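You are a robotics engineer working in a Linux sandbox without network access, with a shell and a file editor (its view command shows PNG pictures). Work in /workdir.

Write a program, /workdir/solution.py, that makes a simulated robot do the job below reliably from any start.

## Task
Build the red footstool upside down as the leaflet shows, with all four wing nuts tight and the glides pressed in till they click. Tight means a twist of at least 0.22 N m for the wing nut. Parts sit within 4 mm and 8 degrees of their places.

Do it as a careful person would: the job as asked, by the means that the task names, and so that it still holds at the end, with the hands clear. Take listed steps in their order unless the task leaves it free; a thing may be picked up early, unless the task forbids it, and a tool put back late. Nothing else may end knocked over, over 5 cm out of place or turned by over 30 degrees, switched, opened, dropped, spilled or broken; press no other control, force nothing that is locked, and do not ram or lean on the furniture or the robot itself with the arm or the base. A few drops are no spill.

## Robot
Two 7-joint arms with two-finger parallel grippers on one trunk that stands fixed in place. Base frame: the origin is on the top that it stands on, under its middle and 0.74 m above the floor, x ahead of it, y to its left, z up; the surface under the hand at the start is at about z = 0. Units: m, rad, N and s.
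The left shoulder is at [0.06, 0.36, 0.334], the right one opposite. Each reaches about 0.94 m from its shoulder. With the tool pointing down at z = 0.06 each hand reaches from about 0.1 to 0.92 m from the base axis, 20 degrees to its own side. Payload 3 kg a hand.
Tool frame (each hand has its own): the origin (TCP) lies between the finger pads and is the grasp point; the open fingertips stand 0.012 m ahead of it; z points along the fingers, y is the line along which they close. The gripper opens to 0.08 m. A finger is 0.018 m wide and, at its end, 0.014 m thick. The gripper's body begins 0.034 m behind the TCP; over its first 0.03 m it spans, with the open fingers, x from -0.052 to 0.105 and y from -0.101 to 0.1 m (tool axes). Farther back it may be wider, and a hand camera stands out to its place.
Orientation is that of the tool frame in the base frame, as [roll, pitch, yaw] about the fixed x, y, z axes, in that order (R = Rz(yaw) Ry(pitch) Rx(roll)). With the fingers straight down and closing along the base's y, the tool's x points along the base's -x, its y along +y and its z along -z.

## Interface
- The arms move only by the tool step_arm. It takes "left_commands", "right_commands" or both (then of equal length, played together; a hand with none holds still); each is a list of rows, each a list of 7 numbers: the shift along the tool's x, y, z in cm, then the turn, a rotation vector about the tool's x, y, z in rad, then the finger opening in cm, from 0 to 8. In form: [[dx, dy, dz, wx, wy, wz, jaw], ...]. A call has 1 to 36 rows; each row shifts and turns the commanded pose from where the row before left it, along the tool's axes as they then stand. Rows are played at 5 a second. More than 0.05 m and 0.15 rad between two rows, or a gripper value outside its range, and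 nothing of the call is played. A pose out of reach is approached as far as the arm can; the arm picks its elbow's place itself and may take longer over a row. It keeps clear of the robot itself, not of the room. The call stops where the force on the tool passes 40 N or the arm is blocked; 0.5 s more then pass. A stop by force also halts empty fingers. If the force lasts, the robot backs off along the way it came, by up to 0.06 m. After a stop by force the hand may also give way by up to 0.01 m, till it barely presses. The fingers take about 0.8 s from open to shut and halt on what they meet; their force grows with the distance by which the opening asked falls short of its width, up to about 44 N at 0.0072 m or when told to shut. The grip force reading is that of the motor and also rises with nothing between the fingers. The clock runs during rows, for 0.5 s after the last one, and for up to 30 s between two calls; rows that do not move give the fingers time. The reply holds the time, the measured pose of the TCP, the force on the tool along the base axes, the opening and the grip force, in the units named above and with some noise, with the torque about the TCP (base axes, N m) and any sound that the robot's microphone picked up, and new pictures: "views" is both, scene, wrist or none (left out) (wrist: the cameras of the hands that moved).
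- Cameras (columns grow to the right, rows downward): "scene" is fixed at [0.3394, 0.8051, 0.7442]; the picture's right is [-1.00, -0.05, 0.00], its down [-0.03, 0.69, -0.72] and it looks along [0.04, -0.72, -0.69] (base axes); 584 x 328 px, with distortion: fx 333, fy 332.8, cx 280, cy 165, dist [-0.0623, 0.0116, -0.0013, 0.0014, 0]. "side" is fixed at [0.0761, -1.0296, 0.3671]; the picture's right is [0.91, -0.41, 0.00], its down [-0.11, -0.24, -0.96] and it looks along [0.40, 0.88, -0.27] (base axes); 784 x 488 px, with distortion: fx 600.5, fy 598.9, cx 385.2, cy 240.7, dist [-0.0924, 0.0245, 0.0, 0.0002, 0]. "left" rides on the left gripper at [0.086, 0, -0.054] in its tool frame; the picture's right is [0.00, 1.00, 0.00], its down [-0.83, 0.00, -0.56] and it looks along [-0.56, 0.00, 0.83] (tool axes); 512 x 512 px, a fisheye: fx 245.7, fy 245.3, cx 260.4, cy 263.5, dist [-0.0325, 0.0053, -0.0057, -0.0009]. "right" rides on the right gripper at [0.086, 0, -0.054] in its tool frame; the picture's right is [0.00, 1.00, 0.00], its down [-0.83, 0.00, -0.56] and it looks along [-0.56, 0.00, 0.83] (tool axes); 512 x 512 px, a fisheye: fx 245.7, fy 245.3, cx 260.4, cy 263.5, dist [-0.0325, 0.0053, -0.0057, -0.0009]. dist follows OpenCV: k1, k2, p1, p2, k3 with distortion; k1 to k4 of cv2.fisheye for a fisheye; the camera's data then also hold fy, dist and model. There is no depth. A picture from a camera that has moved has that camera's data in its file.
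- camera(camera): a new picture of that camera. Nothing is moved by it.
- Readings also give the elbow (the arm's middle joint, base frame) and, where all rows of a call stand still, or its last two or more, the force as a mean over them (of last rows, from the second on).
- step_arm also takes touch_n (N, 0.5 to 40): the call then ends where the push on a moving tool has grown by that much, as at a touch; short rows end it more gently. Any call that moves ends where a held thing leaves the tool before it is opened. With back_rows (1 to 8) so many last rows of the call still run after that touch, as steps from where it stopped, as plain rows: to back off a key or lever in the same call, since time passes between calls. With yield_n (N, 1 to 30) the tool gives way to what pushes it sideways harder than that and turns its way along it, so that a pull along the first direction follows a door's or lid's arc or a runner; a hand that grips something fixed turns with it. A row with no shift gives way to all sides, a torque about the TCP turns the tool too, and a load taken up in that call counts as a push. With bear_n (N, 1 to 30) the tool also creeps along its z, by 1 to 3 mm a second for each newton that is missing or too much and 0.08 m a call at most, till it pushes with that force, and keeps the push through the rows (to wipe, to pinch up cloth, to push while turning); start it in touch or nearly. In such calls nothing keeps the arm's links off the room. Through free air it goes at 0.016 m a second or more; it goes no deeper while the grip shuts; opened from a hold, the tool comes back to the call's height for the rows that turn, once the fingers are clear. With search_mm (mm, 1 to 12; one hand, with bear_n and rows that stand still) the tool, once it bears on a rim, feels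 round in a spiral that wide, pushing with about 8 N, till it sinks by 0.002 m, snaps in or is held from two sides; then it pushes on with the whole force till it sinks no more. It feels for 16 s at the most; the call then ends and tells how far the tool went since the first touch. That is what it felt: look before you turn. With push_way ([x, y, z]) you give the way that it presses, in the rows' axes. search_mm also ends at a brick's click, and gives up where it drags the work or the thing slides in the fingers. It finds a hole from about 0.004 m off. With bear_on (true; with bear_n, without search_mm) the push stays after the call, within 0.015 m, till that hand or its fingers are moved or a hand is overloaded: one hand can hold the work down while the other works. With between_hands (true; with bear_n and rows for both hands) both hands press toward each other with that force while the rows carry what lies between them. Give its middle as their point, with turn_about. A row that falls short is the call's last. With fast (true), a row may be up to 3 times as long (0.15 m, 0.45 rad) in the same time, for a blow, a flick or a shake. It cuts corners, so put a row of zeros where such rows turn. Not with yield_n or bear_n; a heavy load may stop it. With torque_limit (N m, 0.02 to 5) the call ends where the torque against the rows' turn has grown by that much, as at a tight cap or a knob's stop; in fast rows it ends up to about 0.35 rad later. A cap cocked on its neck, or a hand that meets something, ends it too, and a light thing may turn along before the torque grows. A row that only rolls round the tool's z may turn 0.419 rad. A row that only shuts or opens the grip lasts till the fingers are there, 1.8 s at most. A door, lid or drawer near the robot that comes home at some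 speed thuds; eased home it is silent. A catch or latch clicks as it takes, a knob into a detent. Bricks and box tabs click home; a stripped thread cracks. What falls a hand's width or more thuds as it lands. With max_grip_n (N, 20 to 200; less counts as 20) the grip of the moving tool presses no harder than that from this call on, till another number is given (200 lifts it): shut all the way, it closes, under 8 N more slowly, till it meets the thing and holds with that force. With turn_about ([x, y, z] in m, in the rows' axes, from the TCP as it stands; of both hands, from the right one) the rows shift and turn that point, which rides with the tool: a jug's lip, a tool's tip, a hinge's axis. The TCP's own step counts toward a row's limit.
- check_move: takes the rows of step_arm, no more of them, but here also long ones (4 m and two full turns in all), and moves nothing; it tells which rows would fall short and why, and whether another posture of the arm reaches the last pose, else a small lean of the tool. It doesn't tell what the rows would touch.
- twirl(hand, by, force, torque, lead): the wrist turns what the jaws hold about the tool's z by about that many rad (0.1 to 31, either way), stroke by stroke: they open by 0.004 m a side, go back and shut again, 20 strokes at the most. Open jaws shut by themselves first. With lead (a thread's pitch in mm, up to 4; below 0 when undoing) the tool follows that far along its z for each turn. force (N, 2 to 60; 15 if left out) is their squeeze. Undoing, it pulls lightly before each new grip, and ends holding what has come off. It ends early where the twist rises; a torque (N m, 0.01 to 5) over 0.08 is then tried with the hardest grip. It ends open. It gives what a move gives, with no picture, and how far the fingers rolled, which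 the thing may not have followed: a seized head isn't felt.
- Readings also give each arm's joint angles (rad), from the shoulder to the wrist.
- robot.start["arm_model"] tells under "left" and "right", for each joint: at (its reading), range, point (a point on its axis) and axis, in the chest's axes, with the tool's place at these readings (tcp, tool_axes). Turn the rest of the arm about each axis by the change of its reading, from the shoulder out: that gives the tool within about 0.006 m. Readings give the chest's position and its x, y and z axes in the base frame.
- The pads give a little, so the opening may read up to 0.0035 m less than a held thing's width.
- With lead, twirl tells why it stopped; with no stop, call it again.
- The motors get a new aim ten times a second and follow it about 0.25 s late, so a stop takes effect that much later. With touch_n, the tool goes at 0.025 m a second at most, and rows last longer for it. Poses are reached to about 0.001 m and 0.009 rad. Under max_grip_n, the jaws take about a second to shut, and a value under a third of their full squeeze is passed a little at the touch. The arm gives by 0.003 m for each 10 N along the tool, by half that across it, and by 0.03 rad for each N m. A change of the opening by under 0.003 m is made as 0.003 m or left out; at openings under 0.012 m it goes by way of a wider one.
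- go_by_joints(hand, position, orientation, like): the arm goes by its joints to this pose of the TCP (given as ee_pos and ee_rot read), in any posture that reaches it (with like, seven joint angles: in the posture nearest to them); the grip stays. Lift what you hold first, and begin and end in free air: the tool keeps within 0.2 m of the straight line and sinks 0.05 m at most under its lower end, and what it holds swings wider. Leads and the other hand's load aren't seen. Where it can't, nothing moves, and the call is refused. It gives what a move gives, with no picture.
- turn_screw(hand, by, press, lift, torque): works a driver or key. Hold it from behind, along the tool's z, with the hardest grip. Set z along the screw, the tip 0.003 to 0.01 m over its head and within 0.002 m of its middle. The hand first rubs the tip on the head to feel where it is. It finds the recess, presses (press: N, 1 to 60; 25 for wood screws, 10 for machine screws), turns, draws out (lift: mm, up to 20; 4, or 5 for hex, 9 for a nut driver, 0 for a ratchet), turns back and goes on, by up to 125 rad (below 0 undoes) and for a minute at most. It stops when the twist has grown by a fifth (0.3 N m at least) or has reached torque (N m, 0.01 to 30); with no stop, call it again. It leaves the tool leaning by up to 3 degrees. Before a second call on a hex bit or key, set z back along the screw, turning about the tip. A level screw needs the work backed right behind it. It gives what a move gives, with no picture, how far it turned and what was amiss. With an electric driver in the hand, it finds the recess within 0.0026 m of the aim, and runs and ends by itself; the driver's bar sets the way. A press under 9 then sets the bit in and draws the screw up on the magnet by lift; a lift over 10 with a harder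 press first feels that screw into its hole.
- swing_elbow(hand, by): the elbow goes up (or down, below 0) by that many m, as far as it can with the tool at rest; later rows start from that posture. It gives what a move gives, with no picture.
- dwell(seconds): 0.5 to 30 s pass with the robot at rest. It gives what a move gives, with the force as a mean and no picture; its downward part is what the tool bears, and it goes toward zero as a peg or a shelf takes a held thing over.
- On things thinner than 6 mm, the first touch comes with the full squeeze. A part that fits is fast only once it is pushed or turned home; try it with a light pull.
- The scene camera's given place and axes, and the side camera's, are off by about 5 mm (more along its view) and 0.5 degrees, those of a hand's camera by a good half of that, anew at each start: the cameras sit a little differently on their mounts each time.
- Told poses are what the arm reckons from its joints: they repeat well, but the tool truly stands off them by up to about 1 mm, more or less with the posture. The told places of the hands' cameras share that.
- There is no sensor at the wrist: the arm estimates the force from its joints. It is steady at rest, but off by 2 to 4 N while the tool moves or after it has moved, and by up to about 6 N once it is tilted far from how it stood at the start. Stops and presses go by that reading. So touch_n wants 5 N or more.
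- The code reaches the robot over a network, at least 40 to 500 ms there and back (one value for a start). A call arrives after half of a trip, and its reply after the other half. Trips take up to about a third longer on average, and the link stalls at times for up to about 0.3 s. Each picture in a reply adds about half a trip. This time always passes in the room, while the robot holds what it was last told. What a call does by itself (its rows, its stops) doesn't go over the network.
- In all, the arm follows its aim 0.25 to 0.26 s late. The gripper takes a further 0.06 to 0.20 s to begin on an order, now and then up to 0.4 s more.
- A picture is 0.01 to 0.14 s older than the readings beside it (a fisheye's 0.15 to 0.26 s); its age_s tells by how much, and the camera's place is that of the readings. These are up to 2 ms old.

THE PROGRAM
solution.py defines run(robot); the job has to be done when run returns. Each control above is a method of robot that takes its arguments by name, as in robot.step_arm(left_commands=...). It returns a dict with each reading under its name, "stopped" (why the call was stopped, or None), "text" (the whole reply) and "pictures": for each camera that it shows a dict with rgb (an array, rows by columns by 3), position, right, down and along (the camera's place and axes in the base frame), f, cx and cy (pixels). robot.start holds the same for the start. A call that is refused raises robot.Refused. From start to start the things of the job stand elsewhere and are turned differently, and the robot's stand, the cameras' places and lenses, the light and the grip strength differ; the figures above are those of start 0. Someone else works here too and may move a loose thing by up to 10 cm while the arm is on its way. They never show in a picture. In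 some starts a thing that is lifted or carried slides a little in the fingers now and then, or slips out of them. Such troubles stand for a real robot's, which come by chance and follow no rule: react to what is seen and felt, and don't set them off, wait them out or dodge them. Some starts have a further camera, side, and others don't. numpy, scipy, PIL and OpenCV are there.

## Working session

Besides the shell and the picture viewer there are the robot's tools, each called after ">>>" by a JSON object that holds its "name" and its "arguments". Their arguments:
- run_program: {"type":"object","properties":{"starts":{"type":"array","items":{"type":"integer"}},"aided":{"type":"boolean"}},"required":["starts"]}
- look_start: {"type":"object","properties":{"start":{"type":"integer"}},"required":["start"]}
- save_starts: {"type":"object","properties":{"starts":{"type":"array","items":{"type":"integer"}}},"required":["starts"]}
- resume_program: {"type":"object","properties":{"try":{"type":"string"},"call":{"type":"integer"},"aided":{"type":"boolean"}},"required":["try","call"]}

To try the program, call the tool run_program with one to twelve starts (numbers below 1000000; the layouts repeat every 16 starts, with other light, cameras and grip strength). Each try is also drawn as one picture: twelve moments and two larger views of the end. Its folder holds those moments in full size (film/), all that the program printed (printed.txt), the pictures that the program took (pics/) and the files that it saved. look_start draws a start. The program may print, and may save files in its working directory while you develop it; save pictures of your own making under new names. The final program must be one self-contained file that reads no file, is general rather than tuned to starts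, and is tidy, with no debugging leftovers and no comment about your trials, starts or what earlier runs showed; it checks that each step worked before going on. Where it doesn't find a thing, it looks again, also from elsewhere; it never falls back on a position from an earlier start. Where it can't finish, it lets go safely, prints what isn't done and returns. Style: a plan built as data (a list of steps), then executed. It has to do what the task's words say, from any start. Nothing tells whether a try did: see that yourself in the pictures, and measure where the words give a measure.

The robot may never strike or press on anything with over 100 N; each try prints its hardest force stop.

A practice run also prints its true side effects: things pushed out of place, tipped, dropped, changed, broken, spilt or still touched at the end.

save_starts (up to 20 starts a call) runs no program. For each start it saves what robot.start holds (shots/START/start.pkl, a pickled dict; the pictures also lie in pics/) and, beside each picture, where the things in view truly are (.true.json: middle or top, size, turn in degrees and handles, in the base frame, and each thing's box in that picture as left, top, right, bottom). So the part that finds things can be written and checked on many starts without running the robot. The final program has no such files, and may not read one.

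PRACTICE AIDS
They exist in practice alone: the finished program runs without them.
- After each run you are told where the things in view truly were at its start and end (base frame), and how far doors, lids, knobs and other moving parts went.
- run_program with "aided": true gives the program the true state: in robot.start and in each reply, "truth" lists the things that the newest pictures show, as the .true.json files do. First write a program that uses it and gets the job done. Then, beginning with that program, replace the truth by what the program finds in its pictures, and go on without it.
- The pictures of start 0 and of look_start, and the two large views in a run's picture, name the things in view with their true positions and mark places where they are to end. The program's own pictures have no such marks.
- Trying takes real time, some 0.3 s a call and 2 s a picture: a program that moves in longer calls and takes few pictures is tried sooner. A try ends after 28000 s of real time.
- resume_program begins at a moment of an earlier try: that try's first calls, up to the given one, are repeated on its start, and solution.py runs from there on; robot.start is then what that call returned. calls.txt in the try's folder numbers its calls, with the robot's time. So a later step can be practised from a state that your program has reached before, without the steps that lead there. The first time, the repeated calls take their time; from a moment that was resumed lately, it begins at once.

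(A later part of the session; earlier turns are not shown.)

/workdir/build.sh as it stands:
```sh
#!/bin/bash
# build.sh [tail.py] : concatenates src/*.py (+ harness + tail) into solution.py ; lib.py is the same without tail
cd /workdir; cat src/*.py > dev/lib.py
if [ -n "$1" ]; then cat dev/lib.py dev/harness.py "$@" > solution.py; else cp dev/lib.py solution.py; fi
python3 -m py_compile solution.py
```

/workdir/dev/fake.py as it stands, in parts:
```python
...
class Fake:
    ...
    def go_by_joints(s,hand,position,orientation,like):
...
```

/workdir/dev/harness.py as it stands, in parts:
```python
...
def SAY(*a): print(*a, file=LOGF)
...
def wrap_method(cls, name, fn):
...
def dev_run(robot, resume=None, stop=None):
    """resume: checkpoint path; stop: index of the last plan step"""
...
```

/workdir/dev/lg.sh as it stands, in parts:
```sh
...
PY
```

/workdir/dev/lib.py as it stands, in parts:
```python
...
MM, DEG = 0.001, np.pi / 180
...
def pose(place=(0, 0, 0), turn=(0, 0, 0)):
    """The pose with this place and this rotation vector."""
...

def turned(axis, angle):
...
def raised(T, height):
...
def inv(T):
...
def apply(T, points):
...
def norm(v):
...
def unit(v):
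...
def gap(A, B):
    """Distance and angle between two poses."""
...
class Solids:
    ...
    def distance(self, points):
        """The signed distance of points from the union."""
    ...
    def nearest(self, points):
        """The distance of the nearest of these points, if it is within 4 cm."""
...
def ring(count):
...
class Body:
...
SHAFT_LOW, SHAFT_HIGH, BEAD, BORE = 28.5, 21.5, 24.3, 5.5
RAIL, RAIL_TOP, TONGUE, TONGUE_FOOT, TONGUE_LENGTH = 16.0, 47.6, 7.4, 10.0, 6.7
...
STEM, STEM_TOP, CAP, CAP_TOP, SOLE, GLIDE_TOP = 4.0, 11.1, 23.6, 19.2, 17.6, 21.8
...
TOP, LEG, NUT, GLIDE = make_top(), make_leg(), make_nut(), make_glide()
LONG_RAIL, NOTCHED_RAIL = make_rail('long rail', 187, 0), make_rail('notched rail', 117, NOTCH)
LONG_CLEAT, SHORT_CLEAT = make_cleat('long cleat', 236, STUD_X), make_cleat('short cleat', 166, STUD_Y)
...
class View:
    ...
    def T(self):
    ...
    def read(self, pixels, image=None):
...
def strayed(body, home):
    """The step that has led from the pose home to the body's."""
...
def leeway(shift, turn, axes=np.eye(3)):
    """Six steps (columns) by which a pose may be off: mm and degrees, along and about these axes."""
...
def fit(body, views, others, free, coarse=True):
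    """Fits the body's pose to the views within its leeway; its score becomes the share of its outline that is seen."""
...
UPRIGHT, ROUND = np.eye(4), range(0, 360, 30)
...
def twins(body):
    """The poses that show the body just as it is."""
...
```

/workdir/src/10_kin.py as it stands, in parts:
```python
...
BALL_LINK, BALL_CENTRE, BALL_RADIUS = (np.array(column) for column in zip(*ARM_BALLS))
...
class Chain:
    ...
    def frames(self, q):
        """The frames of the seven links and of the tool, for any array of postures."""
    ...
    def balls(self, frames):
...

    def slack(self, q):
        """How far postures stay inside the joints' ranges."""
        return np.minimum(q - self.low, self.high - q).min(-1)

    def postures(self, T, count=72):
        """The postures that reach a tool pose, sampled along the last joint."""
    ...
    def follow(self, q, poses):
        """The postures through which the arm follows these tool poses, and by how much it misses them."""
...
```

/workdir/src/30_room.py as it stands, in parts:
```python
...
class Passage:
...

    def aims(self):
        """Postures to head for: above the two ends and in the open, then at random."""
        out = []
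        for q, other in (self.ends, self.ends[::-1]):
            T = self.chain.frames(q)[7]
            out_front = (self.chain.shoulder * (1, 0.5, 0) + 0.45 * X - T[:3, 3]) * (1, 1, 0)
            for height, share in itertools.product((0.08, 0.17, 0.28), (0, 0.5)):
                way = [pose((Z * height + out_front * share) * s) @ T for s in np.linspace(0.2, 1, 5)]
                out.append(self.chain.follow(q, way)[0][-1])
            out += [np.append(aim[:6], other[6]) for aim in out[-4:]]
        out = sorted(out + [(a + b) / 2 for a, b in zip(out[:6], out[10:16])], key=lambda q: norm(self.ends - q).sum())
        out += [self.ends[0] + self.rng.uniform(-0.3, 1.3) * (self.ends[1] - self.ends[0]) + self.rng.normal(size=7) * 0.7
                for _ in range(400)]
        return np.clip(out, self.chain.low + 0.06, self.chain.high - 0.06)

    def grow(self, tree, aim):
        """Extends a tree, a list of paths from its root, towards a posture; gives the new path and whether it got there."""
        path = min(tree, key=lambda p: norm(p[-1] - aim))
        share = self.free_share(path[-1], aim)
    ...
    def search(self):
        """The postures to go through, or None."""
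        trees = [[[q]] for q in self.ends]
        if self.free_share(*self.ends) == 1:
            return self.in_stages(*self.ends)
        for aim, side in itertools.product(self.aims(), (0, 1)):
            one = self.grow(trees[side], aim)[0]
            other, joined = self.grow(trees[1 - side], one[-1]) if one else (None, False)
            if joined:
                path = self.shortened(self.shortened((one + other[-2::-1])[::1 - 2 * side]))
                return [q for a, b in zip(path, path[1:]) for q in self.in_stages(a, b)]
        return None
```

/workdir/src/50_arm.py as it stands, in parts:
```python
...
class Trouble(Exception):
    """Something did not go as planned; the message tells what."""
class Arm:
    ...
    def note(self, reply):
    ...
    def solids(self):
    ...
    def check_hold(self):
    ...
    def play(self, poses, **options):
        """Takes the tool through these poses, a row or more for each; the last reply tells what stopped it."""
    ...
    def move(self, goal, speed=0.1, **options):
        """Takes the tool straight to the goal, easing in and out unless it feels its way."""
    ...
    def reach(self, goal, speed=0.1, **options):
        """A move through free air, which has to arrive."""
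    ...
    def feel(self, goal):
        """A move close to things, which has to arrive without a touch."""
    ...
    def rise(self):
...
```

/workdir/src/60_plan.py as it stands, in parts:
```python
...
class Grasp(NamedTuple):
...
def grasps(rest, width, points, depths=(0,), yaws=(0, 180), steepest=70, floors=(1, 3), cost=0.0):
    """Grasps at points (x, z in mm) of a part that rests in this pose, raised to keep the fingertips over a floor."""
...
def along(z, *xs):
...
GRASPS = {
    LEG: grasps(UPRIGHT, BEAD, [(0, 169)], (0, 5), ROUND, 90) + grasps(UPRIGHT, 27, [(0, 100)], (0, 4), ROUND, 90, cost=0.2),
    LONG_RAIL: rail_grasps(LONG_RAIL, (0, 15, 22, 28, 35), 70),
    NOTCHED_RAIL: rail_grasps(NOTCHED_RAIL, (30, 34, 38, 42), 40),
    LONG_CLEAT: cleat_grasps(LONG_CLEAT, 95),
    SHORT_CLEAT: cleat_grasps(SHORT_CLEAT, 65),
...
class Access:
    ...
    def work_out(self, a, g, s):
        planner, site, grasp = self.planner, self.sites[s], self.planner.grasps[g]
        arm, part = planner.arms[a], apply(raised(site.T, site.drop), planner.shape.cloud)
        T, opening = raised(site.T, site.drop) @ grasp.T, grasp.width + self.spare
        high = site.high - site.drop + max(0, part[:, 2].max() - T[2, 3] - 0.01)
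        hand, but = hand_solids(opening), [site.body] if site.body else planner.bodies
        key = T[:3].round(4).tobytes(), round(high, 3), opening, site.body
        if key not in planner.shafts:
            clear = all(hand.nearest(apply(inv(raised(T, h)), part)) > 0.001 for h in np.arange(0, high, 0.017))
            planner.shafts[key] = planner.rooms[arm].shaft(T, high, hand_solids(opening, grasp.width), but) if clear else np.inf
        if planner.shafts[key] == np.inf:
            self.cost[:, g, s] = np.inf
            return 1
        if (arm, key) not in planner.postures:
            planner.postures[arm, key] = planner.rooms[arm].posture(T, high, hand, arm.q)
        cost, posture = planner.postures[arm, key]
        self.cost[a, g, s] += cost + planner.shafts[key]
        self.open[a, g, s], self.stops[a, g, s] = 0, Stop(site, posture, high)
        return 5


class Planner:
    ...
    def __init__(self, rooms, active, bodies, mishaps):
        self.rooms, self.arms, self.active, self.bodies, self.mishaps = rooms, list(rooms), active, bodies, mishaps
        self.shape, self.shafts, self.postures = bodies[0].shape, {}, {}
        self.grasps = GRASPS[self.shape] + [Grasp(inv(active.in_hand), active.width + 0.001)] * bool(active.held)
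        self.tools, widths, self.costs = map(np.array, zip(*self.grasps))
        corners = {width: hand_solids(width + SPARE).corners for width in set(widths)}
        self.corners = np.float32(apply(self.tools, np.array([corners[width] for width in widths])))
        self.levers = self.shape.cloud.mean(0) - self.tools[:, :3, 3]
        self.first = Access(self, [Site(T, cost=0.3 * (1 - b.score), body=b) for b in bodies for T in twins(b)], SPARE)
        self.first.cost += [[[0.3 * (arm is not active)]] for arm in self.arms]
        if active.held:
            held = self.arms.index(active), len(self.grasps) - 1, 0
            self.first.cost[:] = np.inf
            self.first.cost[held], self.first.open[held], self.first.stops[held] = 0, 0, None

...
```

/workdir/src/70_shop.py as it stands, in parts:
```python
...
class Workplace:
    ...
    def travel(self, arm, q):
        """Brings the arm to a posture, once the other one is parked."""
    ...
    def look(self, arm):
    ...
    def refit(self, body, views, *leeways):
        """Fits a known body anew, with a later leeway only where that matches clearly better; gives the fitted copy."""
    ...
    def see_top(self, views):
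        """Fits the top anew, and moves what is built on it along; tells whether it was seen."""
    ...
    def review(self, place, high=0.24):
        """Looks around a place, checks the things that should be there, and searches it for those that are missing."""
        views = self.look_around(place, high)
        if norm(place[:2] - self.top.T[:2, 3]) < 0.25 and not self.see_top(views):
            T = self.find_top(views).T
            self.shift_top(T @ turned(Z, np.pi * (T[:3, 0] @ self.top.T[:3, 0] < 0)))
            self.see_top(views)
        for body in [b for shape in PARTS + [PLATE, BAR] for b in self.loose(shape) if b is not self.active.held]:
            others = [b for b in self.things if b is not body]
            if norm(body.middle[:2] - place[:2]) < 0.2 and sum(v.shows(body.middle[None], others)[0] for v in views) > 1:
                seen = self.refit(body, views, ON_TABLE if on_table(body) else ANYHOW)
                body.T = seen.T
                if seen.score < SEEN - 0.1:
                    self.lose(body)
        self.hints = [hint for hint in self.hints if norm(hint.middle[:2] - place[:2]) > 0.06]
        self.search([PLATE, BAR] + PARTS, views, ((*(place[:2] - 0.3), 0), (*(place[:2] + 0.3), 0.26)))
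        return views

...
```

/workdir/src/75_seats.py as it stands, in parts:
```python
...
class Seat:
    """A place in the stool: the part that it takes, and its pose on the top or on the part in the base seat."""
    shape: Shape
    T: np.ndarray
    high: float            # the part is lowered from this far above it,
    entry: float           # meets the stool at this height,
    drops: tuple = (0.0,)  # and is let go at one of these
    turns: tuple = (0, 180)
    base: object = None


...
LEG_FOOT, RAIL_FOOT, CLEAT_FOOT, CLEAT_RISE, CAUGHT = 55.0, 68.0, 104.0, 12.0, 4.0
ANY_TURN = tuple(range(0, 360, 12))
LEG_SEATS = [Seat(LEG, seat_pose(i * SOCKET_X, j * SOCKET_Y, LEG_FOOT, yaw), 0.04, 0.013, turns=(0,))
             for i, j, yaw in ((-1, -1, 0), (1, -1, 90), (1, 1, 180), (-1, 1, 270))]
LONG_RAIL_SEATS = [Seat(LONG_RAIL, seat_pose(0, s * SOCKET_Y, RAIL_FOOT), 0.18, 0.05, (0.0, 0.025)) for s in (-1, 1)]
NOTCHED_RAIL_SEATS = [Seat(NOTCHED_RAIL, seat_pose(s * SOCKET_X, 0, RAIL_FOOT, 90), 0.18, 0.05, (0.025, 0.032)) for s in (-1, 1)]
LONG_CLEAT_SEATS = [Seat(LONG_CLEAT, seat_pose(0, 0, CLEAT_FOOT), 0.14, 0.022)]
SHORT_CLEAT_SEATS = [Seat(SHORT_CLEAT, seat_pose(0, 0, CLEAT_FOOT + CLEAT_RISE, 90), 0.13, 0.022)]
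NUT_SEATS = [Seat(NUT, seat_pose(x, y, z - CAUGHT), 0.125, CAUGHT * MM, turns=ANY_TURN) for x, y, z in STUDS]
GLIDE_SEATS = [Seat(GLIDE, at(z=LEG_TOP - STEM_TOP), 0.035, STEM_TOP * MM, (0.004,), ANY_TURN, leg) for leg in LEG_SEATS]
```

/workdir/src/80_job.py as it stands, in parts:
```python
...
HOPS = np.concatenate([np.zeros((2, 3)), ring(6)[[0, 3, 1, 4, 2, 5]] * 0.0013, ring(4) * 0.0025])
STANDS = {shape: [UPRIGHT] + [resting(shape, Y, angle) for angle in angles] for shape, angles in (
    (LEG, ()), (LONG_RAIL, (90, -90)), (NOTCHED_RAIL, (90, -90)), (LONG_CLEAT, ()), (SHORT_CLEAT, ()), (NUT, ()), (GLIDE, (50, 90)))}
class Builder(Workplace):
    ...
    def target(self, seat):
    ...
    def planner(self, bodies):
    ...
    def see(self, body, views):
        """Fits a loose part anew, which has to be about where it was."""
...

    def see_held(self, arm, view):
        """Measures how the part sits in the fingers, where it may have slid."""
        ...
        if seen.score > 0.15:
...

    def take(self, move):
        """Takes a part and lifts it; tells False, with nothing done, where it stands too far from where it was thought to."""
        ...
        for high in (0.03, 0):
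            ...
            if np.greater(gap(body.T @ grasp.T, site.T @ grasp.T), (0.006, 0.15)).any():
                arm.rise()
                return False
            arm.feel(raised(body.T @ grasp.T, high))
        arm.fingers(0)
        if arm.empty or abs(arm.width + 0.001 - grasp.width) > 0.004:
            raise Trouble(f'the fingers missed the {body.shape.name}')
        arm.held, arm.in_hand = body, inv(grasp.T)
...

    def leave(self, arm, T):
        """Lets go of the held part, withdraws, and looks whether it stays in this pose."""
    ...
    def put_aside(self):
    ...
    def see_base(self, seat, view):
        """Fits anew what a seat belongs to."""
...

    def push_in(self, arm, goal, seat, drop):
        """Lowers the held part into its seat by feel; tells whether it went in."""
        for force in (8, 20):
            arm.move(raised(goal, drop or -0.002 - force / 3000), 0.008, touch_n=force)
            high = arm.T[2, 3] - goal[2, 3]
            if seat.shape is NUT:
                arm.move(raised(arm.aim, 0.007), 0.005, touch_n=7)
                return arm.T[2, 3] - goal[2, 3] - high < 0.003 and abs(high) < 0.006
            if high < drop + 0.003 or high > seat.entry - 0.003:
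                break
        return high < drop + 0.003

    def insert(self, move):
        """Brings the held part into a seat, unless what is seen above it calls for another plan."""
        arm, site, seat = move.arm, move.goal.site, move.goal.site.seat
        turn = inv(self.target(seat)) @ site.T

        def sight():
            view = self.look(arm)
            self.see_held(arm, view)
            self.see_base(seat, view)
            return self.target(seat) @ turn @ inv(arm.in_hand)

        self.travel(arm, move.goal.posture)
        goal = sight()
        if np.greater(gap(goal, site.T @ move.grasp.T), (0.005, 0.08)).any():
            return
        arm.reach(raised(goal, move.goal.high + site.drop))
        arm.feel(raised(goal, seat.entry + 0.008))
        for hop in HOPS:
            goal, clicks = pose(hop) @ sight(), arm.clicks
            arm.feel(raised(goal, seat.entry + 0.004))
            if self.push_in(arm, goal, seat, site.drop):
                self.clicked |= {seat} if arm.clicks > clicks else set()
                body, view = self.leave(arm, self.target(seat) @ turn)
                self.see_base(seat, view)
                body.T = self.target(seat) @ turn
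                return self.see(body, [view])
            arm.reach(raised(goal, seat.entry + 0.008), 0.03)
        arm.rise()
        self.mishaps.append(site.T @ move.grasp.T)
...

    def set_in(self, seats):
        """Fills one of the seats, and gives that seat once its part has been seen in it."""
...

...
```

View /workdir/start0/pics/000_scene.png

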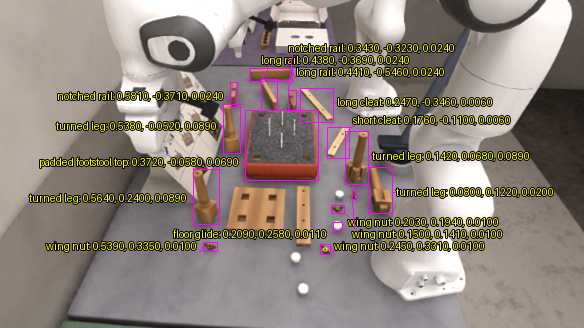

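```bash
cd /workdir; cp -r src src_old_1030; python3 - <<'EOF'
import re
def sub(path, old, new, count=1):
    s = open(path).read()
    assert s.count(old) >= 1, (path, old[:60])
    open(path, 'w').write(s.replace(old, new, count))

# ---- arm: fallback on refusal
sub('src/50_arm.py', '''        T = self.chain.frames(q)[7]
        try:
            reply = self.note(self.robot.go_by_joints(hand=self.hand, position=T[:3, 3].tolist(), like=q.tolist(),
                                                      orientation=Rotation.from_matrix(T[:3, :3]).as_euler('xyz').tolist()))
        except self.robot.Refused:
            self.barred.append(q)
            return False
        arrived = not reply['stopped'] and gap(self.T, T)[0] < 0.01
        self.aim, self.ceiling = T if arrived else self.T, self.T[2, 3]
        self.check_hold()
        if not arrived:
            raise Trouble(f'the {self.hand} arm was stopped on its way')
        return norm(np.subtract(*self.chain.balls(self.chain.frames(np.array([self.q, q])))))[BALL_LINK > 1].max() < 0.03
''', '''        way = np.linspace(self.q, q, int(np.abs(q - self.q).max() / 0.05) + 2)
        *poses, T = self.chain.frames(way[1:])[:, 7]
        try:
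            reply = self.note(self.robot.go_by_joints(hand=self.hand, position=T[:3, 3].tolist(), like=q.tolist(),
                                                      orientation=Rotation.from_matrix(T[:3, :3]).as_euler('xyz').tolist()))
        except self.robot.Refused:
            followed, miss = self.chain.follow(self.q, poses + [T])
            if miss > 0.001 or self.chain.apart(followed, way[1:]) > 0.015:
                self.barred.append(way[len(way) // 2])
                return False
            reply = self.play(poses + [T])
        arrived = not reply['stopped'] and gap(self.T, T)[0] < 0.01
        self.aim, self.ceiling = T if arrived else self.T, self.T[2, 3]
        self.check_hold()
        if not arrived:
            self.barred.append(q)
            raise Trouble(f'the {self.hand} arm was stopped on its way')
        return self.chain.apart(self.q, q) < 0.03
''')
sub('src/10_kin.py', '''    def slack(self, q):''', '''    def apart(self, a, b):
        """How far the links stand apart in two postures."""
        return norm(self.balls(self.frames(a)) - self.balls(self.frames(b)))[..., BALL_LINK > 1].max()

    def slack(self, q):''')

# ---- passage: local sampling
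sub('src/30_room.py', '''    def aims(self):
        """Postures to head for: above the two ends and in the open, then at random."""''', '''    def aims(self, trees):
        """Postures to head for: above the two ends and in the open, then at random, by turns near a tree and afar."""''')
sub('src/30_room.py', '''        out = sorted(out + [(a + b) / 2 for a, b in zip(out[:6], out[10:16])], key=lambda q: norm(self.ends - q).sum())
        out += [self.ends[0] + self.rng.uniform(-0.3, 1.3) * (self.ends[1] - self.ends[0]) + self.rng.normal(size=7) * 0.7
                for _ in range(400)]
        return np.clip(out, self.chain.low + 0.06, self.chain.high - 0.06)
''', '''        yield from sorted(out + [(a + b) / 2 for a, b in zip(out[:6], out[10:16])], key=lambda q: norm(self.ends - q).sum())
        for _ in range(300):
            small = min(trees, key=len)
            yield small[self.rng.integers(len(small))][-1] + self.rng.normal(size=7) * 0.25
            yield self.ends[0] + self.rng.uniform(-0.3, 1.3) * (self.ends[1] - self.ends[0]) + self.rng.normal(size=7) * 0.7
''')
sub('src/30_room.py', '''        for aim, side in itertools.product(self.aims(), (0, 1)):
            one = self.grow(trees[side], aim)[0]
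''', '''        for aim, side in ((aim, side) for aim in self.aims(trees) for side in (0, 1)):
            one = self.grow(trees[side], aim.clip(self.chain.low + 0.06, self.chain.high - 0.06))[0]
''')

# ---- seats: stages
sub('src/75_seats.py', '''    entry: float           # meets the stool at this height,''', '''    stages: tuple          # meets the stool at these heights,''')
sub('src/75_seats.py', '0.04, 0.013, turns', '0.04, (0.013,), turns')
sub('src/75_seats.py', '0.18, 0.05, (0.0, 0.025))', '0.18, (0.0495, 0.0395), (0.0, 0.025))')
sub('src/75_seats.py', '0.18, 0.05, (0.025, 0.032))', '0.18, (0.0495, 0.0395), (0.025, 0.032))')
sub('src/75_seats.py', '0.14, 0.022)', '0.14, (0.022, 0.0116))')
sub('src/75_seats.py', '0.13, 0.022)', '0.13, (0.022,))')
sub('src/75_seats.py', '0.125, CAUGHT * MM,', '0.125, (CAUGHT * MM,),')
sub('src/75_seats.py', '0.035, STEM_TOP * MM,', '0.035, (STEM_TOP * MM,),')

# ---- plan: deeper grasps, held grasp
sub('src/60_plan.py', '''    return grasps(upright, RAIL, along(41, *xs), (0, 5, 10)) + grasps(inverted, RAIL, along(8, 0, 35)) \\''',
 '''    return grasps(upright, RAIL, along(41, *xs), (0, 5, 10), cost=0.3) + grasps(upright, RAIL, along(30, *xs[:2])) \\
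        + grasps(inverted, RAIL, along(8, 0, 35)) \\''')
sub('src/60_plan.py', '''    LEG: grasps(UPRIGHT, BEAD, [(0, 169)], (0, 5), ROUND, 90) + grasps(UPRIGHT, 27, [(0, 100)], (0, 4), ROUND, 90, cost=0.2),''',
 '''    LEG: grasps(UPRIGHT, BEAD, [(0, 152)], (0, 4), ROUND, 90) + grasps(UPRIGHT, BEAD, [(0, 169)], (0, 5), ROUND, 90, cost=0.5)
    + grasps(UPRIGHT, 27, [(0, 100)], (0, 4), ROUND, 90, cost=0.1),''')
sub('src/60_plan.py', '''            clear = all(hand.nearest(apply(inv(raised(T, h)), part)) > 0.001 for h in np.arange(0, high, 0.017))''',
 '''            heights = np.arange(0.017 * (grasp is planner.present), high, 0.017)
            clear = all(hand.nearest(apply(inv(raised(T, h)), part)) > 0.001 for h in heights)''')
sub('src/60_plan.py', '''        self.grasps = GRASPS[self.shape] + [Grasp(inv(active.in_hand), active.width + 0.001)] * bool(active.held)
''', '''        self.present = Grasp(inv(active.in_hand), active.width + 0.001)
        self.grasps = GRASPS[self.shape] + [self.present] * bool(active.held)
''')

# ---- job
s = open('src/80_job.py').read()
a, b = s.index('    def see_held('), s.index('    def take(')
s = s[:a] + '''    def see_held(self, arm, view, carried=True):
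        """Measures how the part sits in the fingers; once it has been carried, it may have slid and swung far."""
        wide = leeway((4, 0.4, 4), (0.7, 5, 1.5), arm.T)
        best = self.refit(arm.held, [view], leeway((1.5, 0.4, 1), (0.7, 1.5, 1.5), arm.T), wide)
        best.score += 0.1
        down, others = unit(-arm.T[2, :3] * (1, 0, 1)), [b for b in self.things if b is not arm.held]
        for slide, swing in itertools.product((0, 0.011, 0.022), (0, -0.27, 0.27) if carried else (0,)):
            in_hand = turned(Y, swing) @ pose(down * slide) @ arm.in_hand
            if carried and best.score < 0.85 and arm.held.shape.solids.distance(apply(inv(in_hand), PADS)).min() < 0:
                best = max(best, fit(Body(best.shape, arm.T @ in_hand), [view], others, wide), key=lambda b: b.score)
        if best.score > 0.25:
            arm.held.T, arm.in_hand = best.T, inv(arm.T) @ best.T

''' + s[b:]
s = s.replace("if arm.empty or abs(arm.width + 0.001 - grasp.width) > 0.004:", "if arm.empty or not 0.6 * grasp.width < arm.width < grasp.width + 0.004:")
a, b = s.index('    def push_in('), s.index('    def set_in(')
s = s[:a] + '''    def push_in(self, arm, goal, seat, drop):
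        """Lowers the held part into its seat by feel; tells whether it went in."""
        for force in (8, 20):
            arm.move(raised(goal, drop or -0.002 - force / 3000), 0.008, touch_n=force)
            high = arm.T[2, 3] - goal[2, 3]
            if seat.shape is NUT:
                arm.move(raised(arm.aim, 0.007), 0.005, touch_n=7)
                return arm.T[2, 3] - goal[2, 3] - high < 0.003 and abs(high) < 0.006
            if high < drop + 0.003 or high > seat.stages[-1] - 0.003:
                break
        return high < drop + 0.003

    def wiggle_in(self, arm, goal, seat, stage):
        """Circles a long part down past an edge, on which it would swing unfelt; tells whether both its ends are in."""
        circle = [pose(way * 0.002) @ raised(goal, stage + 0.0025 - k * 0.0002) for k, way in enumerate(np.tile(ring(6), (5, 1)))]
        arm.play(circle + [raised(goal, stage - h) for h in (0.004, 0.005, 0.006)], touch_n=14)
        self.see_held(arm, self.look(arm), carried=False)
        ends = apply(inv(self.target(seat)) @ twins(arm.held)[0], np.outer((-1, 1), X * seat.shape.cloud[:, 0].max()))
        return ends[:, 2].max() < stage - 0.0025

    def insert(self, move):
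        """Brings the held part into a seat, unless what is seen on the way calls for another plan."""
        arm, site, seat = move.arm, move.goal.site, move.goal.site.seat
        turn, stages, hops = inv(self.target(seat)) @ site.T, list(seat.stages), list(HOPS)

        def sight(carried):
            view = self.look(arm)
            self.see_held(arm, view, carried)
            self.see_base(seat, view)
            return aim()

        def aim():
            return pose(hops[0]) @ self.target(seat) @ turn @ inv(arm.in_hand)

        def astray(goal, leeway):
            return np.greater(gap(goal, site.T @ move.grasp.T), leeway).any()

        self.travel(arm, move.goal.posture)
        goal, clicks = sight(carried=True), arm.clicks
        if astray(goal, (0.005, 0.08)):
            return
        arm.reach(raised(goal, move.goal.high + site.drop))
        arm.feel(raised(goal, stages[0] + 0.008))
        goal = sight(carried=True)
        while stages:
            if astray(goal, (0.008, 0.15)):
                return arm.rise()
            arm.feel(raised(goal, stages[0] + 0.004))
            if self.wiggle_in(arm, goal, seat, stages[0]) if seat.shape in LONG_PARTS else self.push_in(arm, goal, seat, site.drop):
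                goal, stages = aim(), stages[1:]
                continue
            arm.reach(raised(goal, stages[0] + 0.005), 0.03)
            if len(hops) == 1:
                arm.rise()
                self.mishaps.append(site.T @ move.grasp.T)
                self.put_aside()
                raise Trouble(f'the {seat.shape.name} does not go in')
            hops.pop(0)
            goal = sight(carried=False)
        if seat.shape in LONG_PARTS:
            self.push_in(arm, goal, seat, site.drop)
        self.clicked |= {seat} if arm.clicks > clicks else set()
        body, view = self.leave(arm, self.target(seat) @ turn)
        self.see_base(seat, view)
        body.T = self.target(seat) @ turn
        self.see(body, [view])

''' + s[b:]
s = s.replace("STANDS = {", "PADS = np.array([(x, 0, z) for x in (-7, 0, 7) for z in (-8, 0, 9)]) * MM\nLONG_PARTS = (LONG_RAIL, NOTCHED_RAIL, LONG_CLEAT, SHORT_CLEAT)\nSTANDS = {", 1)
s = s.replace('''        arm.rise()
        if self.bodies:
            self.review(place)
''', '''        arm.rise()
        if arm.held:
            self.see_held(arm, self.look(arm))
        if self.bodies:
            self.review(place)
''')
open('src/80_job.py', 'w').write(s)
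sub('src/70_shop.py', "< 0.25 and not self.see_top(views):", "< 0.25 and not self.see_top(views) and not self.active.held:")
EOF
cat >> dev/harness.py <<'EOF'
def _see_held(old, self, arm, view, *a, **k):
    before = arm.held.T; old(self, arm, view, *a, **k); s = strayed(arm.held, before)
    if norm(s[:3]) > 0.002 or norm(s[3:]) > 0.035: SAY('  SLID', s[:3] @ arm.T[:3, :3] / MM, s[3:] @ arm.T[:3, :3] / DEG)
wrap_method(Builder, 'see_held', _see_held)
def _wiggle(old, self, arm, goal, seat, stage):
    ok = old(self, arm, goal, seat, stage)
    SAY(f'  wiggle {stage / MM:.1f} {ok} ends', apply(inv(self.target(seat)) @ twins(arm.held)[0], np.outer((-1, 1), X * seat.shape.cloud[:, 0].max())).ravel() / MM); return ok
wrap_method(Builder, 'wiggle_in', _wiggle)
EOF
cat > dev/tail.py <<'EOF'

def run(robot):
    dev_run(robot, resume='/workdir/runs/028_start14/s1_4.pkl', stop=5)
EOF
./build.sh dev/tail.py; cd dev; OMP_NUM_THREADS=1 timeout 300 python3 t_plan.py 14
```

```text
layout 14
  leg 10s: l0.6 x0 z152 p-0 | l0.4 x0 z152 p-0 | l0.7 x0 z152 p-0 | l3.0 x0 z152 p50
  long rail 3s: r1.9 x-15 z30 p-0 d25 | r1.1 x-22 z41 p-0
  notched rail 16s: r2.6 x-36 z51 p10 d32 | r3.4 x-36 z51 p10 d32
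  long cleat 1s: l1.4 x20 z13 p-0
  short cleat 1s: l0.4 x0 z13 p-0
  wing nut 15s: r2.4 x0 z13 p-0 | r2.3 x0 z14 p10 | r2.4 x0 z15 p-10 | l3.3 x0 z16 p30
  wing nut 11s: l0.0 y-179 p7 n12 | r1.0 y-27 p-0 n4 | r0.0 y1 p7 n12 | r2.8 y-97 p10 n2 | r0.0 y-101 p7 n12 | r0.3 y-147 p20 n4 | r0.0 y-53 p7 n12 | r0.2 y39 p10 n4
  glide 5s: r0.5 x0 z24 p-0 d4 | r2.1 x0 z26 p-20 d4 | r2.1 x1 z26 p20 d4 | l1.7 x0 z26 p20 d4
  glide 0s: l0.0 y1 p-0 n1 | l0.0 y1 p-0 n1 | l0.0 y1 p-0 n1 | l0.0 y1 p-0 n1
```

>>> {"name": "resume_program", "arguments": {"try": "028_start14", "call": 150}}

```text
start 14: the program ran to its end; ended at 744 s after 230 calls; force stops 0; side effects: none; picture: runs/030_start14/film.png
truly, at the start (base frame, m): padded footstool top middle [0.372, 0.005, 0.069], turned -89.0 degrees; turned leg middle [0.609, 0.327, 0.089], turned -161.0 degrees; turned leg middle [0.469, 0.434, 0.089], turned -169.0 degrees; turned leg middle [0.191, 0.445, 0.089], turned -25.0 degrees; turned leg middle [0.534, 0.182, 0.089], turned 85.0 degrees; long rail middle [0.448, -0.252, 0.024], turned -86.0 degrees; long rail middle [0.594, -0.323, 0.024], turned 127.0 degrees; notched rail middle [0.381, -0.293, 0.024], turned 107.0 degrees; notched rail middle [0.464, -0.419, 0.024], turned -63.0 degrees; long cleat middle [0.293, -0.279, 0.006], turned -101.0 degrees; short cleat middle [0.147, -0.157, 0.006], turned 84.0 degrees; wing nut middle [0.186, 0.263, 0.01], turned 135.0 degrees; wing nut middle [0.217, 0.011, 0.01], turned 76.0 degrees; wing nut middle [0.087, 0.128, 0.01], turned -35.0 degrees; wing nut middle [0.271, 0.453, 0.01], turned 169.0 degrees; floor glide middle [0.292, 0.52, 0.011], turned 50.0 degrees
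truly, at the end (base frame, m): padded footstool top middle [0.372, 0.005, 0.069], turned -89.0 degrees; turned leg middle [0.445, 0.116, 0.144], turned 179.0 degrees; turned leg middle [0.448, -0.105, 0.144], turned 91.0 degrees; turned leg middle [0.345, 0.197, 0.02], turned 104.0 degrees; turned leg middle [0.609, 0.112, 0.078], turned 86.0 degrees; long rail middle [0.297, 0.004, 0.092], turned -89.0 degrees; long rail middle [0.447, 0.005, 0.092], turned 91.0 degrees; notched rail middle [0.374, -0.107, 0.092], turned 1.0 degrees; notched rail middle [0.371, 0.116, 0.092], turned 1.0 degrees; long cleat middle [0.372, 0.004, 0.11], turned -89.0 degrees; short cleat middle [0.371, 0.005, 0.122], turned 1.0 degrees; wing nut middle [0.186, 0.263, 0.01], turned 135.0 degrees; wing nut middle [0.217, 0.011, 0.01], turned 76.0 degrees; wing nut middle [0.087, 0.128, 0.01], turned -35.0 degrees; wing nut middle [0.271, 0.453, 0.01], turned 169.0 degrees; floor glide middle [0.292, 0.52, 0.011], turned 50.0 degrees
DONE
```

View /workdir/runs/030_start14/film.png

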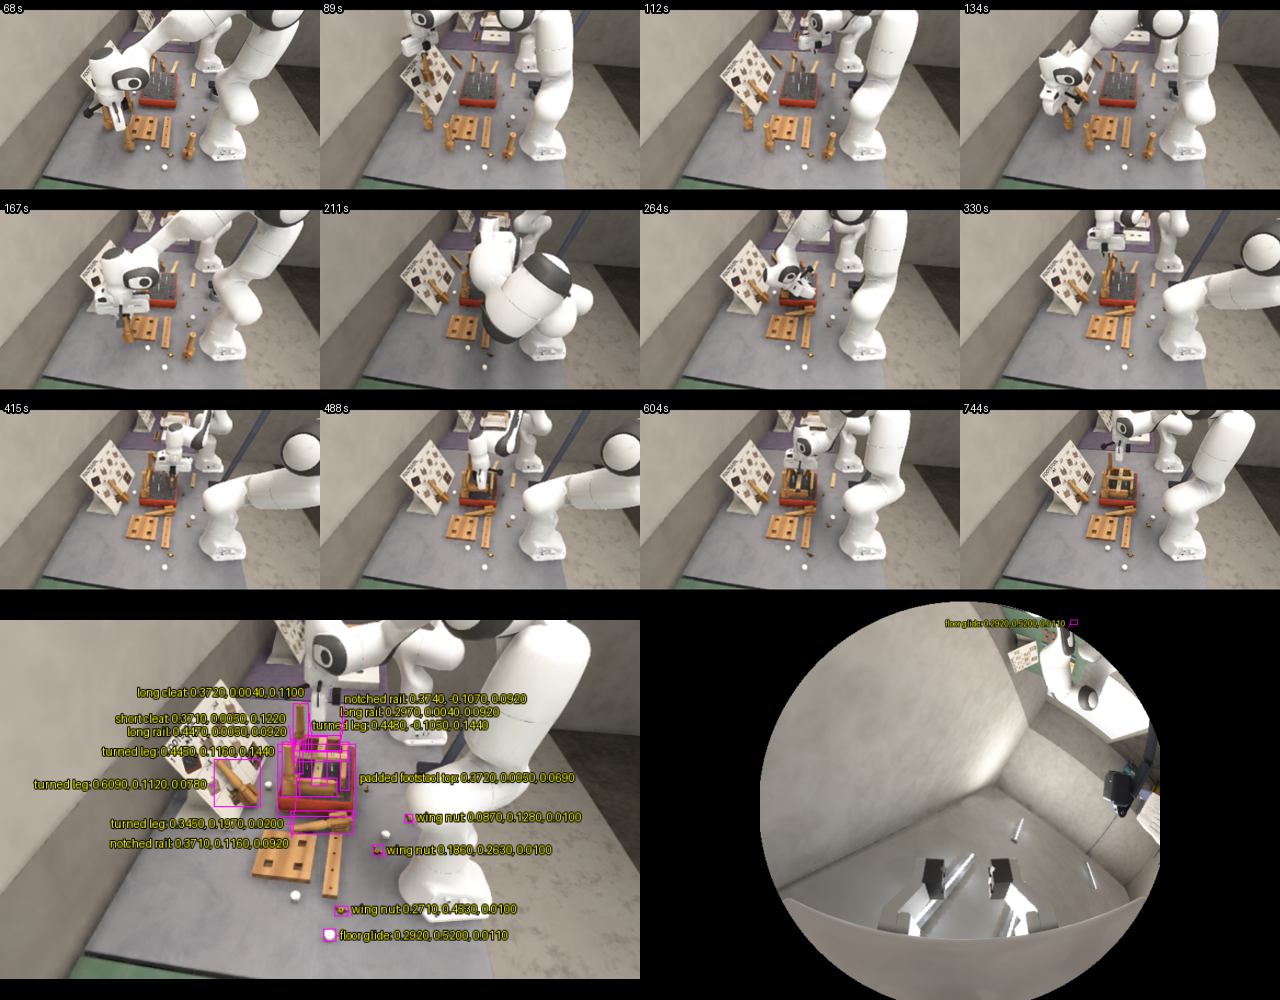

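```bash
cd /workdir; dev/lg.sh 030 | head -150; sed -n 1,200p runs/030_start14/calls.txt | cut -c1-150 | sed -n 60,75p
```

```text
-- choose long rail: r1.9 x-15 z30 p-0 w16 d25 from [594 -324 -0] to [448 7 68] (1.5s)
#151 t270.0 r 1 p [139.6 -819.3 614.4] w32.2
#152 t272.3 l J p [332 38.4 696.5] w36.1
#153 t275.2 l J p [63.1 356.3 1064.2] w36.1
#154 t277.2 r J p [482.1 -742.6 405.3] w32.2
#155 t279.4 r J p [584.8 -311 102.6] w32.2
#156 V
 refit long rail 0.82 [592.8 -323.6 -0.0] yaw -53.2 tilt 0.0 moved [-0.6 -0.8 0.0] [0 -0 -0.0]
#157 t282.9 r 9 touch=10 p [584 -311.8 59.8] w32.2
#158 V
 refit long rail 0.83 [592.6 -324.0 -0.0] yaw -53.3 tilt 0.0 moved [0.1 -0.3 0.0] [-0 0 -0.0]
#159 t285.9 r 6 touch=10 p [583.4 -312.1 30.4] w32.2
#160 t287.1 r 1 p [583.3 -312.1 30.5] w15.9
#161 t288.7 r 5 p [582.9 -312.1 102.9] w15.9
#162 V
 held long rail 0.89 [591.5 -323.9 72.3] yaw -53.2 tilt 0.9 moved [-0.2 0.6 0.3] [0.7 -0.4 0.1]
#163 t291.0 r J p [585 -308.9 160.1] w15.9
#164 t293.1 r J p [526.1 -74.8 336] w15.9
#165 t294.5 r J p [447.5 22.1 285.9] w15.9
#166 V
 held long rail 0.82 [447.5 7.0 255.2] yaw -89.7 tilt 0.7 moved [0.3 -0.0 0.1] [-0.1 0.2 0.0]
 refit top 0.90 [371.8 5.4 0.2] yaw 90.7 tilt 0.0 moved [-0.3 1.0 0.2] [0.0 0.0 -0.0]
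#167 t296.5 r 1 p [446.9 22.1 286.5] w15.9
#168 t302.5 r 27 touch=10 p [448.8 21.3 156.7] w15.9
#169 t303.4 r 1 touch=10 p [447.4 21.6 155.4] w15.9
#170 V
 held long rail 0.64 [446.9 6.4 126.1] yaw -89.2 tilt 0.6 moved [-0.0 0.1 -0.1] [0.1 0.3 0.0]
 refit top 0.81 [371.6 5.0 0.1] yaw 90.7 tilt 0.1 moved [-0.4 0.1 0.1] [0.0 -0.0 0]
#171 t305.5 r 1 touch=10 p [447.5 20.8 152] w15.9
#172 t312.8 r 33 touch=14 p [447.4 20.9 142.2] w15.6
#173 V
 held long rail 0.63 [446.8 5.8 111.8] yaw -89.2 tilt 0.2 moved [-0.1 -0.0 -0.0] [-0.0 0.1 -0.0]
 wiggle 49.5 True ends [93.54 -0.01 43.5 -93.46 -0.27 43.83]
#174 t314.7 r 1 touch=10 p [447.4 20.8 142.1] w15.6
#175 t321.9 r 33 touch=14 p [447 20.3 131.9] w15.6
#176 V
 held long rail 0.54 [446.5 5.5 101.8] yaw -89.2 tilt 0.1 moved [-0.0 0.0 -0.0] [0.0 -0.0 0.0]
 wiggle 39.5 True ends [93.24 0.29 33.61 -93.76 0.09 33.77]
#177 t324.8 r 6 touch=8 p [447.1 20.4 123.9] w15.6
#178 t325.8 r 1 p [447.2 20.4 123.9] w24.6
#179 t328.6 r 11 p [447.1 21.3 286.5] w24.6
#180 V
 refit top 0.93 [371.7 5.4 0.1] yaw 90.7 tilt 0.0 moved [0.4 -0.0 0.1] [-0 0.0 0.0]
 refit long rail 0.67 [446.3 5.6 68.4] yaw -89.3 tilt 0.3 moved [0.6 -0.4 0.2] [0.1 -0.2 0.0]
== saved s2_1 at call 180, cpu 4
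-- choose long rail: r1.1 x-22 z41 p-0 w16 from [448 -252 0] to [297 5 68] (0.6s)
#181 t331.4 r 1 p [447.1 21.2 286.1] w31.7
#182 t333.4 r J p [483.4 -127.8 305.3] w31.7
#183 t334.7 r J p [478.1 -204.7 186.1] w31.7
#184 t335.9 r J p [446.4 -229.9 105.9] w31.7
#185 V
 refit long rail 0.75 [446.7 -251.9 0.0] yaw -85.9 tilt 0.0 moved [0.0 -0.8 0.0] [-0 0 -0.0]
#186 t339.0 r 7 touch=10 p [445.6 -230 71] w31.7
#187 V
 refit long rail 0.69 [446.4 -251.9 0.0] yaw -85.9 tilt 0.0 moved [-0.0 -0.2 0.0] [-0 -0 0.0]
#188 t341.9 r 6 touch=10 p [445.4 -230 40.9] w31.7
#189 t343.1 r 1 p [445.3 -229.9 41] w15.6
#190 t344.7 r 5 p [444.9 -229.8 106.2] w15.6
#191 V
 held long rail 0.70 [446.1 -251.6 65.0] yaw -86.3 tilt 0.6 moved [-0.0 0.5 -0.0] [0.6 -0.2 0.2]
#192 t348.0 r J p [477.9 -204.8 275.4] w15.9
#193 t349.6 r J p [436.9 -101.3 341.8] w15.6
#194 t351.9 r J p [296.5 27.4 289.1] w15.6
#195 V
 held long rail 0.81 [296.7 4.8 247.9] yaw -89.6 tilt 0.9 moved [0.5 0.1 0.2] [0.1 0.3 -0.0]
 refit top 0.77 [370.8 5.1 0.1] yaw 90.8 tilt 0.0 moved [-0.2 0.9 0.1] [-0.0 0.0 0.0]
#196 t353.8 r 1 p [297 27.4 288.7] w15.6
#197 t359.4 r 25 touch=10 p [297.5 27.2 166.9] w15.6
#198 t360.3 r 1 touch=10 p [296.4 26.9 166.3] w15.6
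#199 V
 held long rail 0.80 [295.8 4.5 124.9] yaw -89.2 tilt 0.5 moved [-0.4 0.0 0.1] [0.0 0.4 0.0]
 refit top 0.76 [370.9 5.6 -0.3] yaw 90.7 tilt 0.1 moved [0.5 -0.1 -0.3] [-0.0 0.0 -0.0]
#200 t362.2 r 1 touch=10 p [296.5 26.3 162.9] w15.6
#201 t369.4 r 33 touch=14 p [296.1 25.8 152.6] w15.6
#202 V
 held long rail 0.85 [295.5 3.7 111.4] yaw -89.2 tilt 0.3 moved [0.2 -0.0 -0.3] [-0.1 -0.2 -0.0]
 wiggle 49.5 True ends [92.46 0.49 44.32 -94.53 0.21 43.22]
#203 t371.3 r 1 touch=10 p [296.1 26.1 152.4] w15.9
#204 t378.5 r 33 touch=14 p [295.7 26.4 142.4] w15.6
#205 V
 held long rail 0.84 [295.0 4.4 102.0] yaw -89.2 tilt 0.6 moved [-0.6 0.2 -0.6] [0.2 0.4 0.0]
 wiggle 39.5 True ends [93.21 0.87 33.56 -93.78 0.72 35.29]
#206 t385.2 r 25 touch=8 p [295.8 27.5 108.9] w15.6 row25 TOUCH
#207 t386.3 r 1 p [295.3 27 108.5] w24.6
#208 t389.3 r 12 p [295.2 26.7 289.4] w24.6
#209 t390.1 r 1 p [296.8 26.4 288.9] w24.6
#210 V
 refit top 0.95 [371.4 5.0 -0.0] yaw 90.7 tilt 0.1 moved [-0.4 -0.4 -0.0] [-0.0 0.1 -0.0]
 refit long rail 0.84 [294.7 3.2 72.7] yaw -89.0 tilt 2.7 moved [-0.0 -1.7 4.8] [0.2 -2.5 0.3]
-- choose long rail: r1.1 x-22 z41 p-0 w16 from [295 3 73] to [296 4 68] (0.7s)
#211 t393.0 r 1 p [296.8 26.4 289] w31.7
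#212 t394.4 r J p [294.3 26.9 179.3] w31.7
#213 V
 refit long rail 0.81 [294.9 5.1 72.3] yaw -89.2 tilt 1.6 moved [-1.4 0.2 -0.3] [-0.1 1.0 -0.1]
#214 t397.7 r 8 touch=10 p [294.2 28.4 142.4] w31.7
#215 V
 refit long rail 0.63 [294.6 5.8 70.3] yaw -89.2 tilt 0.6 moved [-0.3 -0.3 -2.0] [0.1 1.1 -0.0]
#216 t400.8 r 7 touch=10 p [294 28.7 111.4] w31.7
#217 t401.8 r 1 p [294.1 28.7 111.5] w15.6
#218 t403.4 r 5 p [294.2 28.3 179.8] w15.6
#219 V
 held long rail 0.77 [294.5 5.6 137.8] yaw -89.3 tilt 1.5 moved [0.6 0.8 1.0] [1.0 -0.7 0.2]
#220 t406.2 r J p [352.6 -2.4 315.4] w15.6
#221 t407.2 r J p [295.5 27.1 288.8] w15.6
#222 V
 held long rail 0.80 [296.0 3.8 245.7] yaw -89.2 tilt 1.5 moved [0.7 -0.0 1.0] [-0.0 -0.4 -0.0]
 refit top 0.80 [370.6 5.2 0.1] yaw 90.7 tilt 0.1 moved [0.2 0.7 0.1] [-0.0 0.0 0.0]
#223 t409.2 r 1 p [295.9 28.2 290.6] w15.6
#224 t414.8 r 25 touch=10 p [297.2 28.3 168.5] w15.6
#225 V
 held long rail 0.81 [296.6 3.8 125.2] yaw -89.3 tilt 0.5 moved [0.5 0.0 0.2] [0.1 0.4 0.0]
 refit top 0.78 [371.0 5.6 -0.1] yaw 90.7 tilt 0.1 moved [0.5 -0.3 -0.1] [-0.0 0.1 -0.0]
#226 t416.8 r 1 touch=10 p [297 28.5 163.9] w15.6
#227 t424.0 r 33 touch=14 p [297.2 29.4 154.1] w15.6
#228 V
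 held long rail 0.88 [296.5 5.9 111.8] yaw -89.3 tilt 0.5 moved [-0.9 -0.2 -0.8] [-0.3 0.5 0.0]
 wiggle 49.5 True ends [94.52 -0.51 43.52 -92.48 -0.62 44.68]
#229 t425.9 r 1 touch=10 p [297.2 27.8 153.8] w15.6
#230 t433.1 r 33 touch=14 p [297.1 28.3 143.3] w15.6
#231 V
 held long rail 0.86 [296.6 5.2 100.5] yaw -89.2 tilt 0.8 moved [0.1 -0 0.4] [-0.0 -0.8 -0.0]
 wiggle 39.5 True ends [93.82 -0.53 34.25 -93.15 -0.76 31.26]
#232 t439.5 r 24 touch=8 p [296.5 28 111.2] w15.6 row23 TOUCH
#233 t440.5 r 1 p [296.5 28 111.1] w24.6
#234 t443.5 r 12 p [296.6 27.2 288.7] w24.6
#235 t444.3 r 1 p [296.4 28.9 288.7] w24.6
#236 V
 refit top 0.94 [371.6 5.0 -0.1] yaw 90.7 tilt 0.1 moved [-0.3 -0.5 -0.1] [-0.0 0.1 0.0]
 refit long rail 0.81 [296.6 4.4 68.8] yaw -89.3 tilt 0.2 moved [-0 0.0 1.0] [-0.0 0.3 -0.0]
== saved s2_2 at call 236, cpu 8
-- choose notched rail: r2.5 x-36 z51 p10 w16 d32 from [464 -419 -0] to [370 115 68] (6.3s)
#237 t452.8 r 1 p [296.4 28.9 288.6] w31.5
#238 t454.8 r J p [460 -165 280.5] w31.5
#239 t456.4 r J p [447.3 -386.9 115.9] w31.5
#240 V
 refit notched rail 0.65 [464.6 -419.7 0] yaw -63.5 tilt 0.0 moved [0.8 0.6 0] [-0 -0 0.0]
#241 t459.8 r 8 touch=10 p [448.5 -388 80.2] w31.5
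#242 V
 refit notched rail 0.67 [464.6 -420.1 0] yaw -63.5 tilt 0.0 moved [0.3 -0.0 -0] [-0 -0 -0.0]
#243 t462.9 r 7 touch=10 p [449.2 -387.7 50.6] w31.5
#244 t464.1 r 1 p [449.1 -387.7 50.6] w15.2
#245 t465.7 r 5 p [448.1 -388 115.3] w15.2
#246 V
 held notched rail 0.48 [464.4 -420.3 64.3] yaw -63.6 tilt 1.0 moved [0.2 0.4 0.0] [0.8 -0.2 0.2]
#247 t469.1 r J p [481.4 -152.8 375.6] w15.2
#248 t470.6 r J p [334.5 114.5 298.2] w15.2
#249 V
 held notched rail 0.49 [370.1 115.0 248.0] yaw 0.6 tilt 1.2 moved [0.1 -0.2 -0.1] [0.0 0.1 0.0]
 refit top 0.74 [372.4 5.2 -0.0] yaw 90.7 tilt 0.1 moved [0.2 -0.7 -0.0] [0.0 0.0 -0]
#250 t472.6 r 1 p [335.3 113.7 298.6] w15.2
60 112.6 s step_arm
61 116.0 s step_arm
62 117.3 s step_arm
63 118.5 s step_arm
64 119.3 s step_arm
65 120.3 s step_arm
66 121.5 s step_arm
67 123.7 s go_by_joints
68 127.2 s go_by_joints
69 128.2 s step_arm
70 130.3 s step_arm
71 131.3 s step_arm
72 133.2 s step_arm
73 134.2 s step_arm
74 135.8 s step_arm
75 136.8 s step_armTraceback (most recent call last):
  File "<stdin>", line 15, in <module>
BrokenPipeError: [Errno 32] Broken pipe
```

```bash
cd /workdir; cat > dev/tail.py <<'EOF'

def run(robot):
    dev_run(robot)
EOF
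./build.sh dev/tail.py
```

```text
(no output)
```

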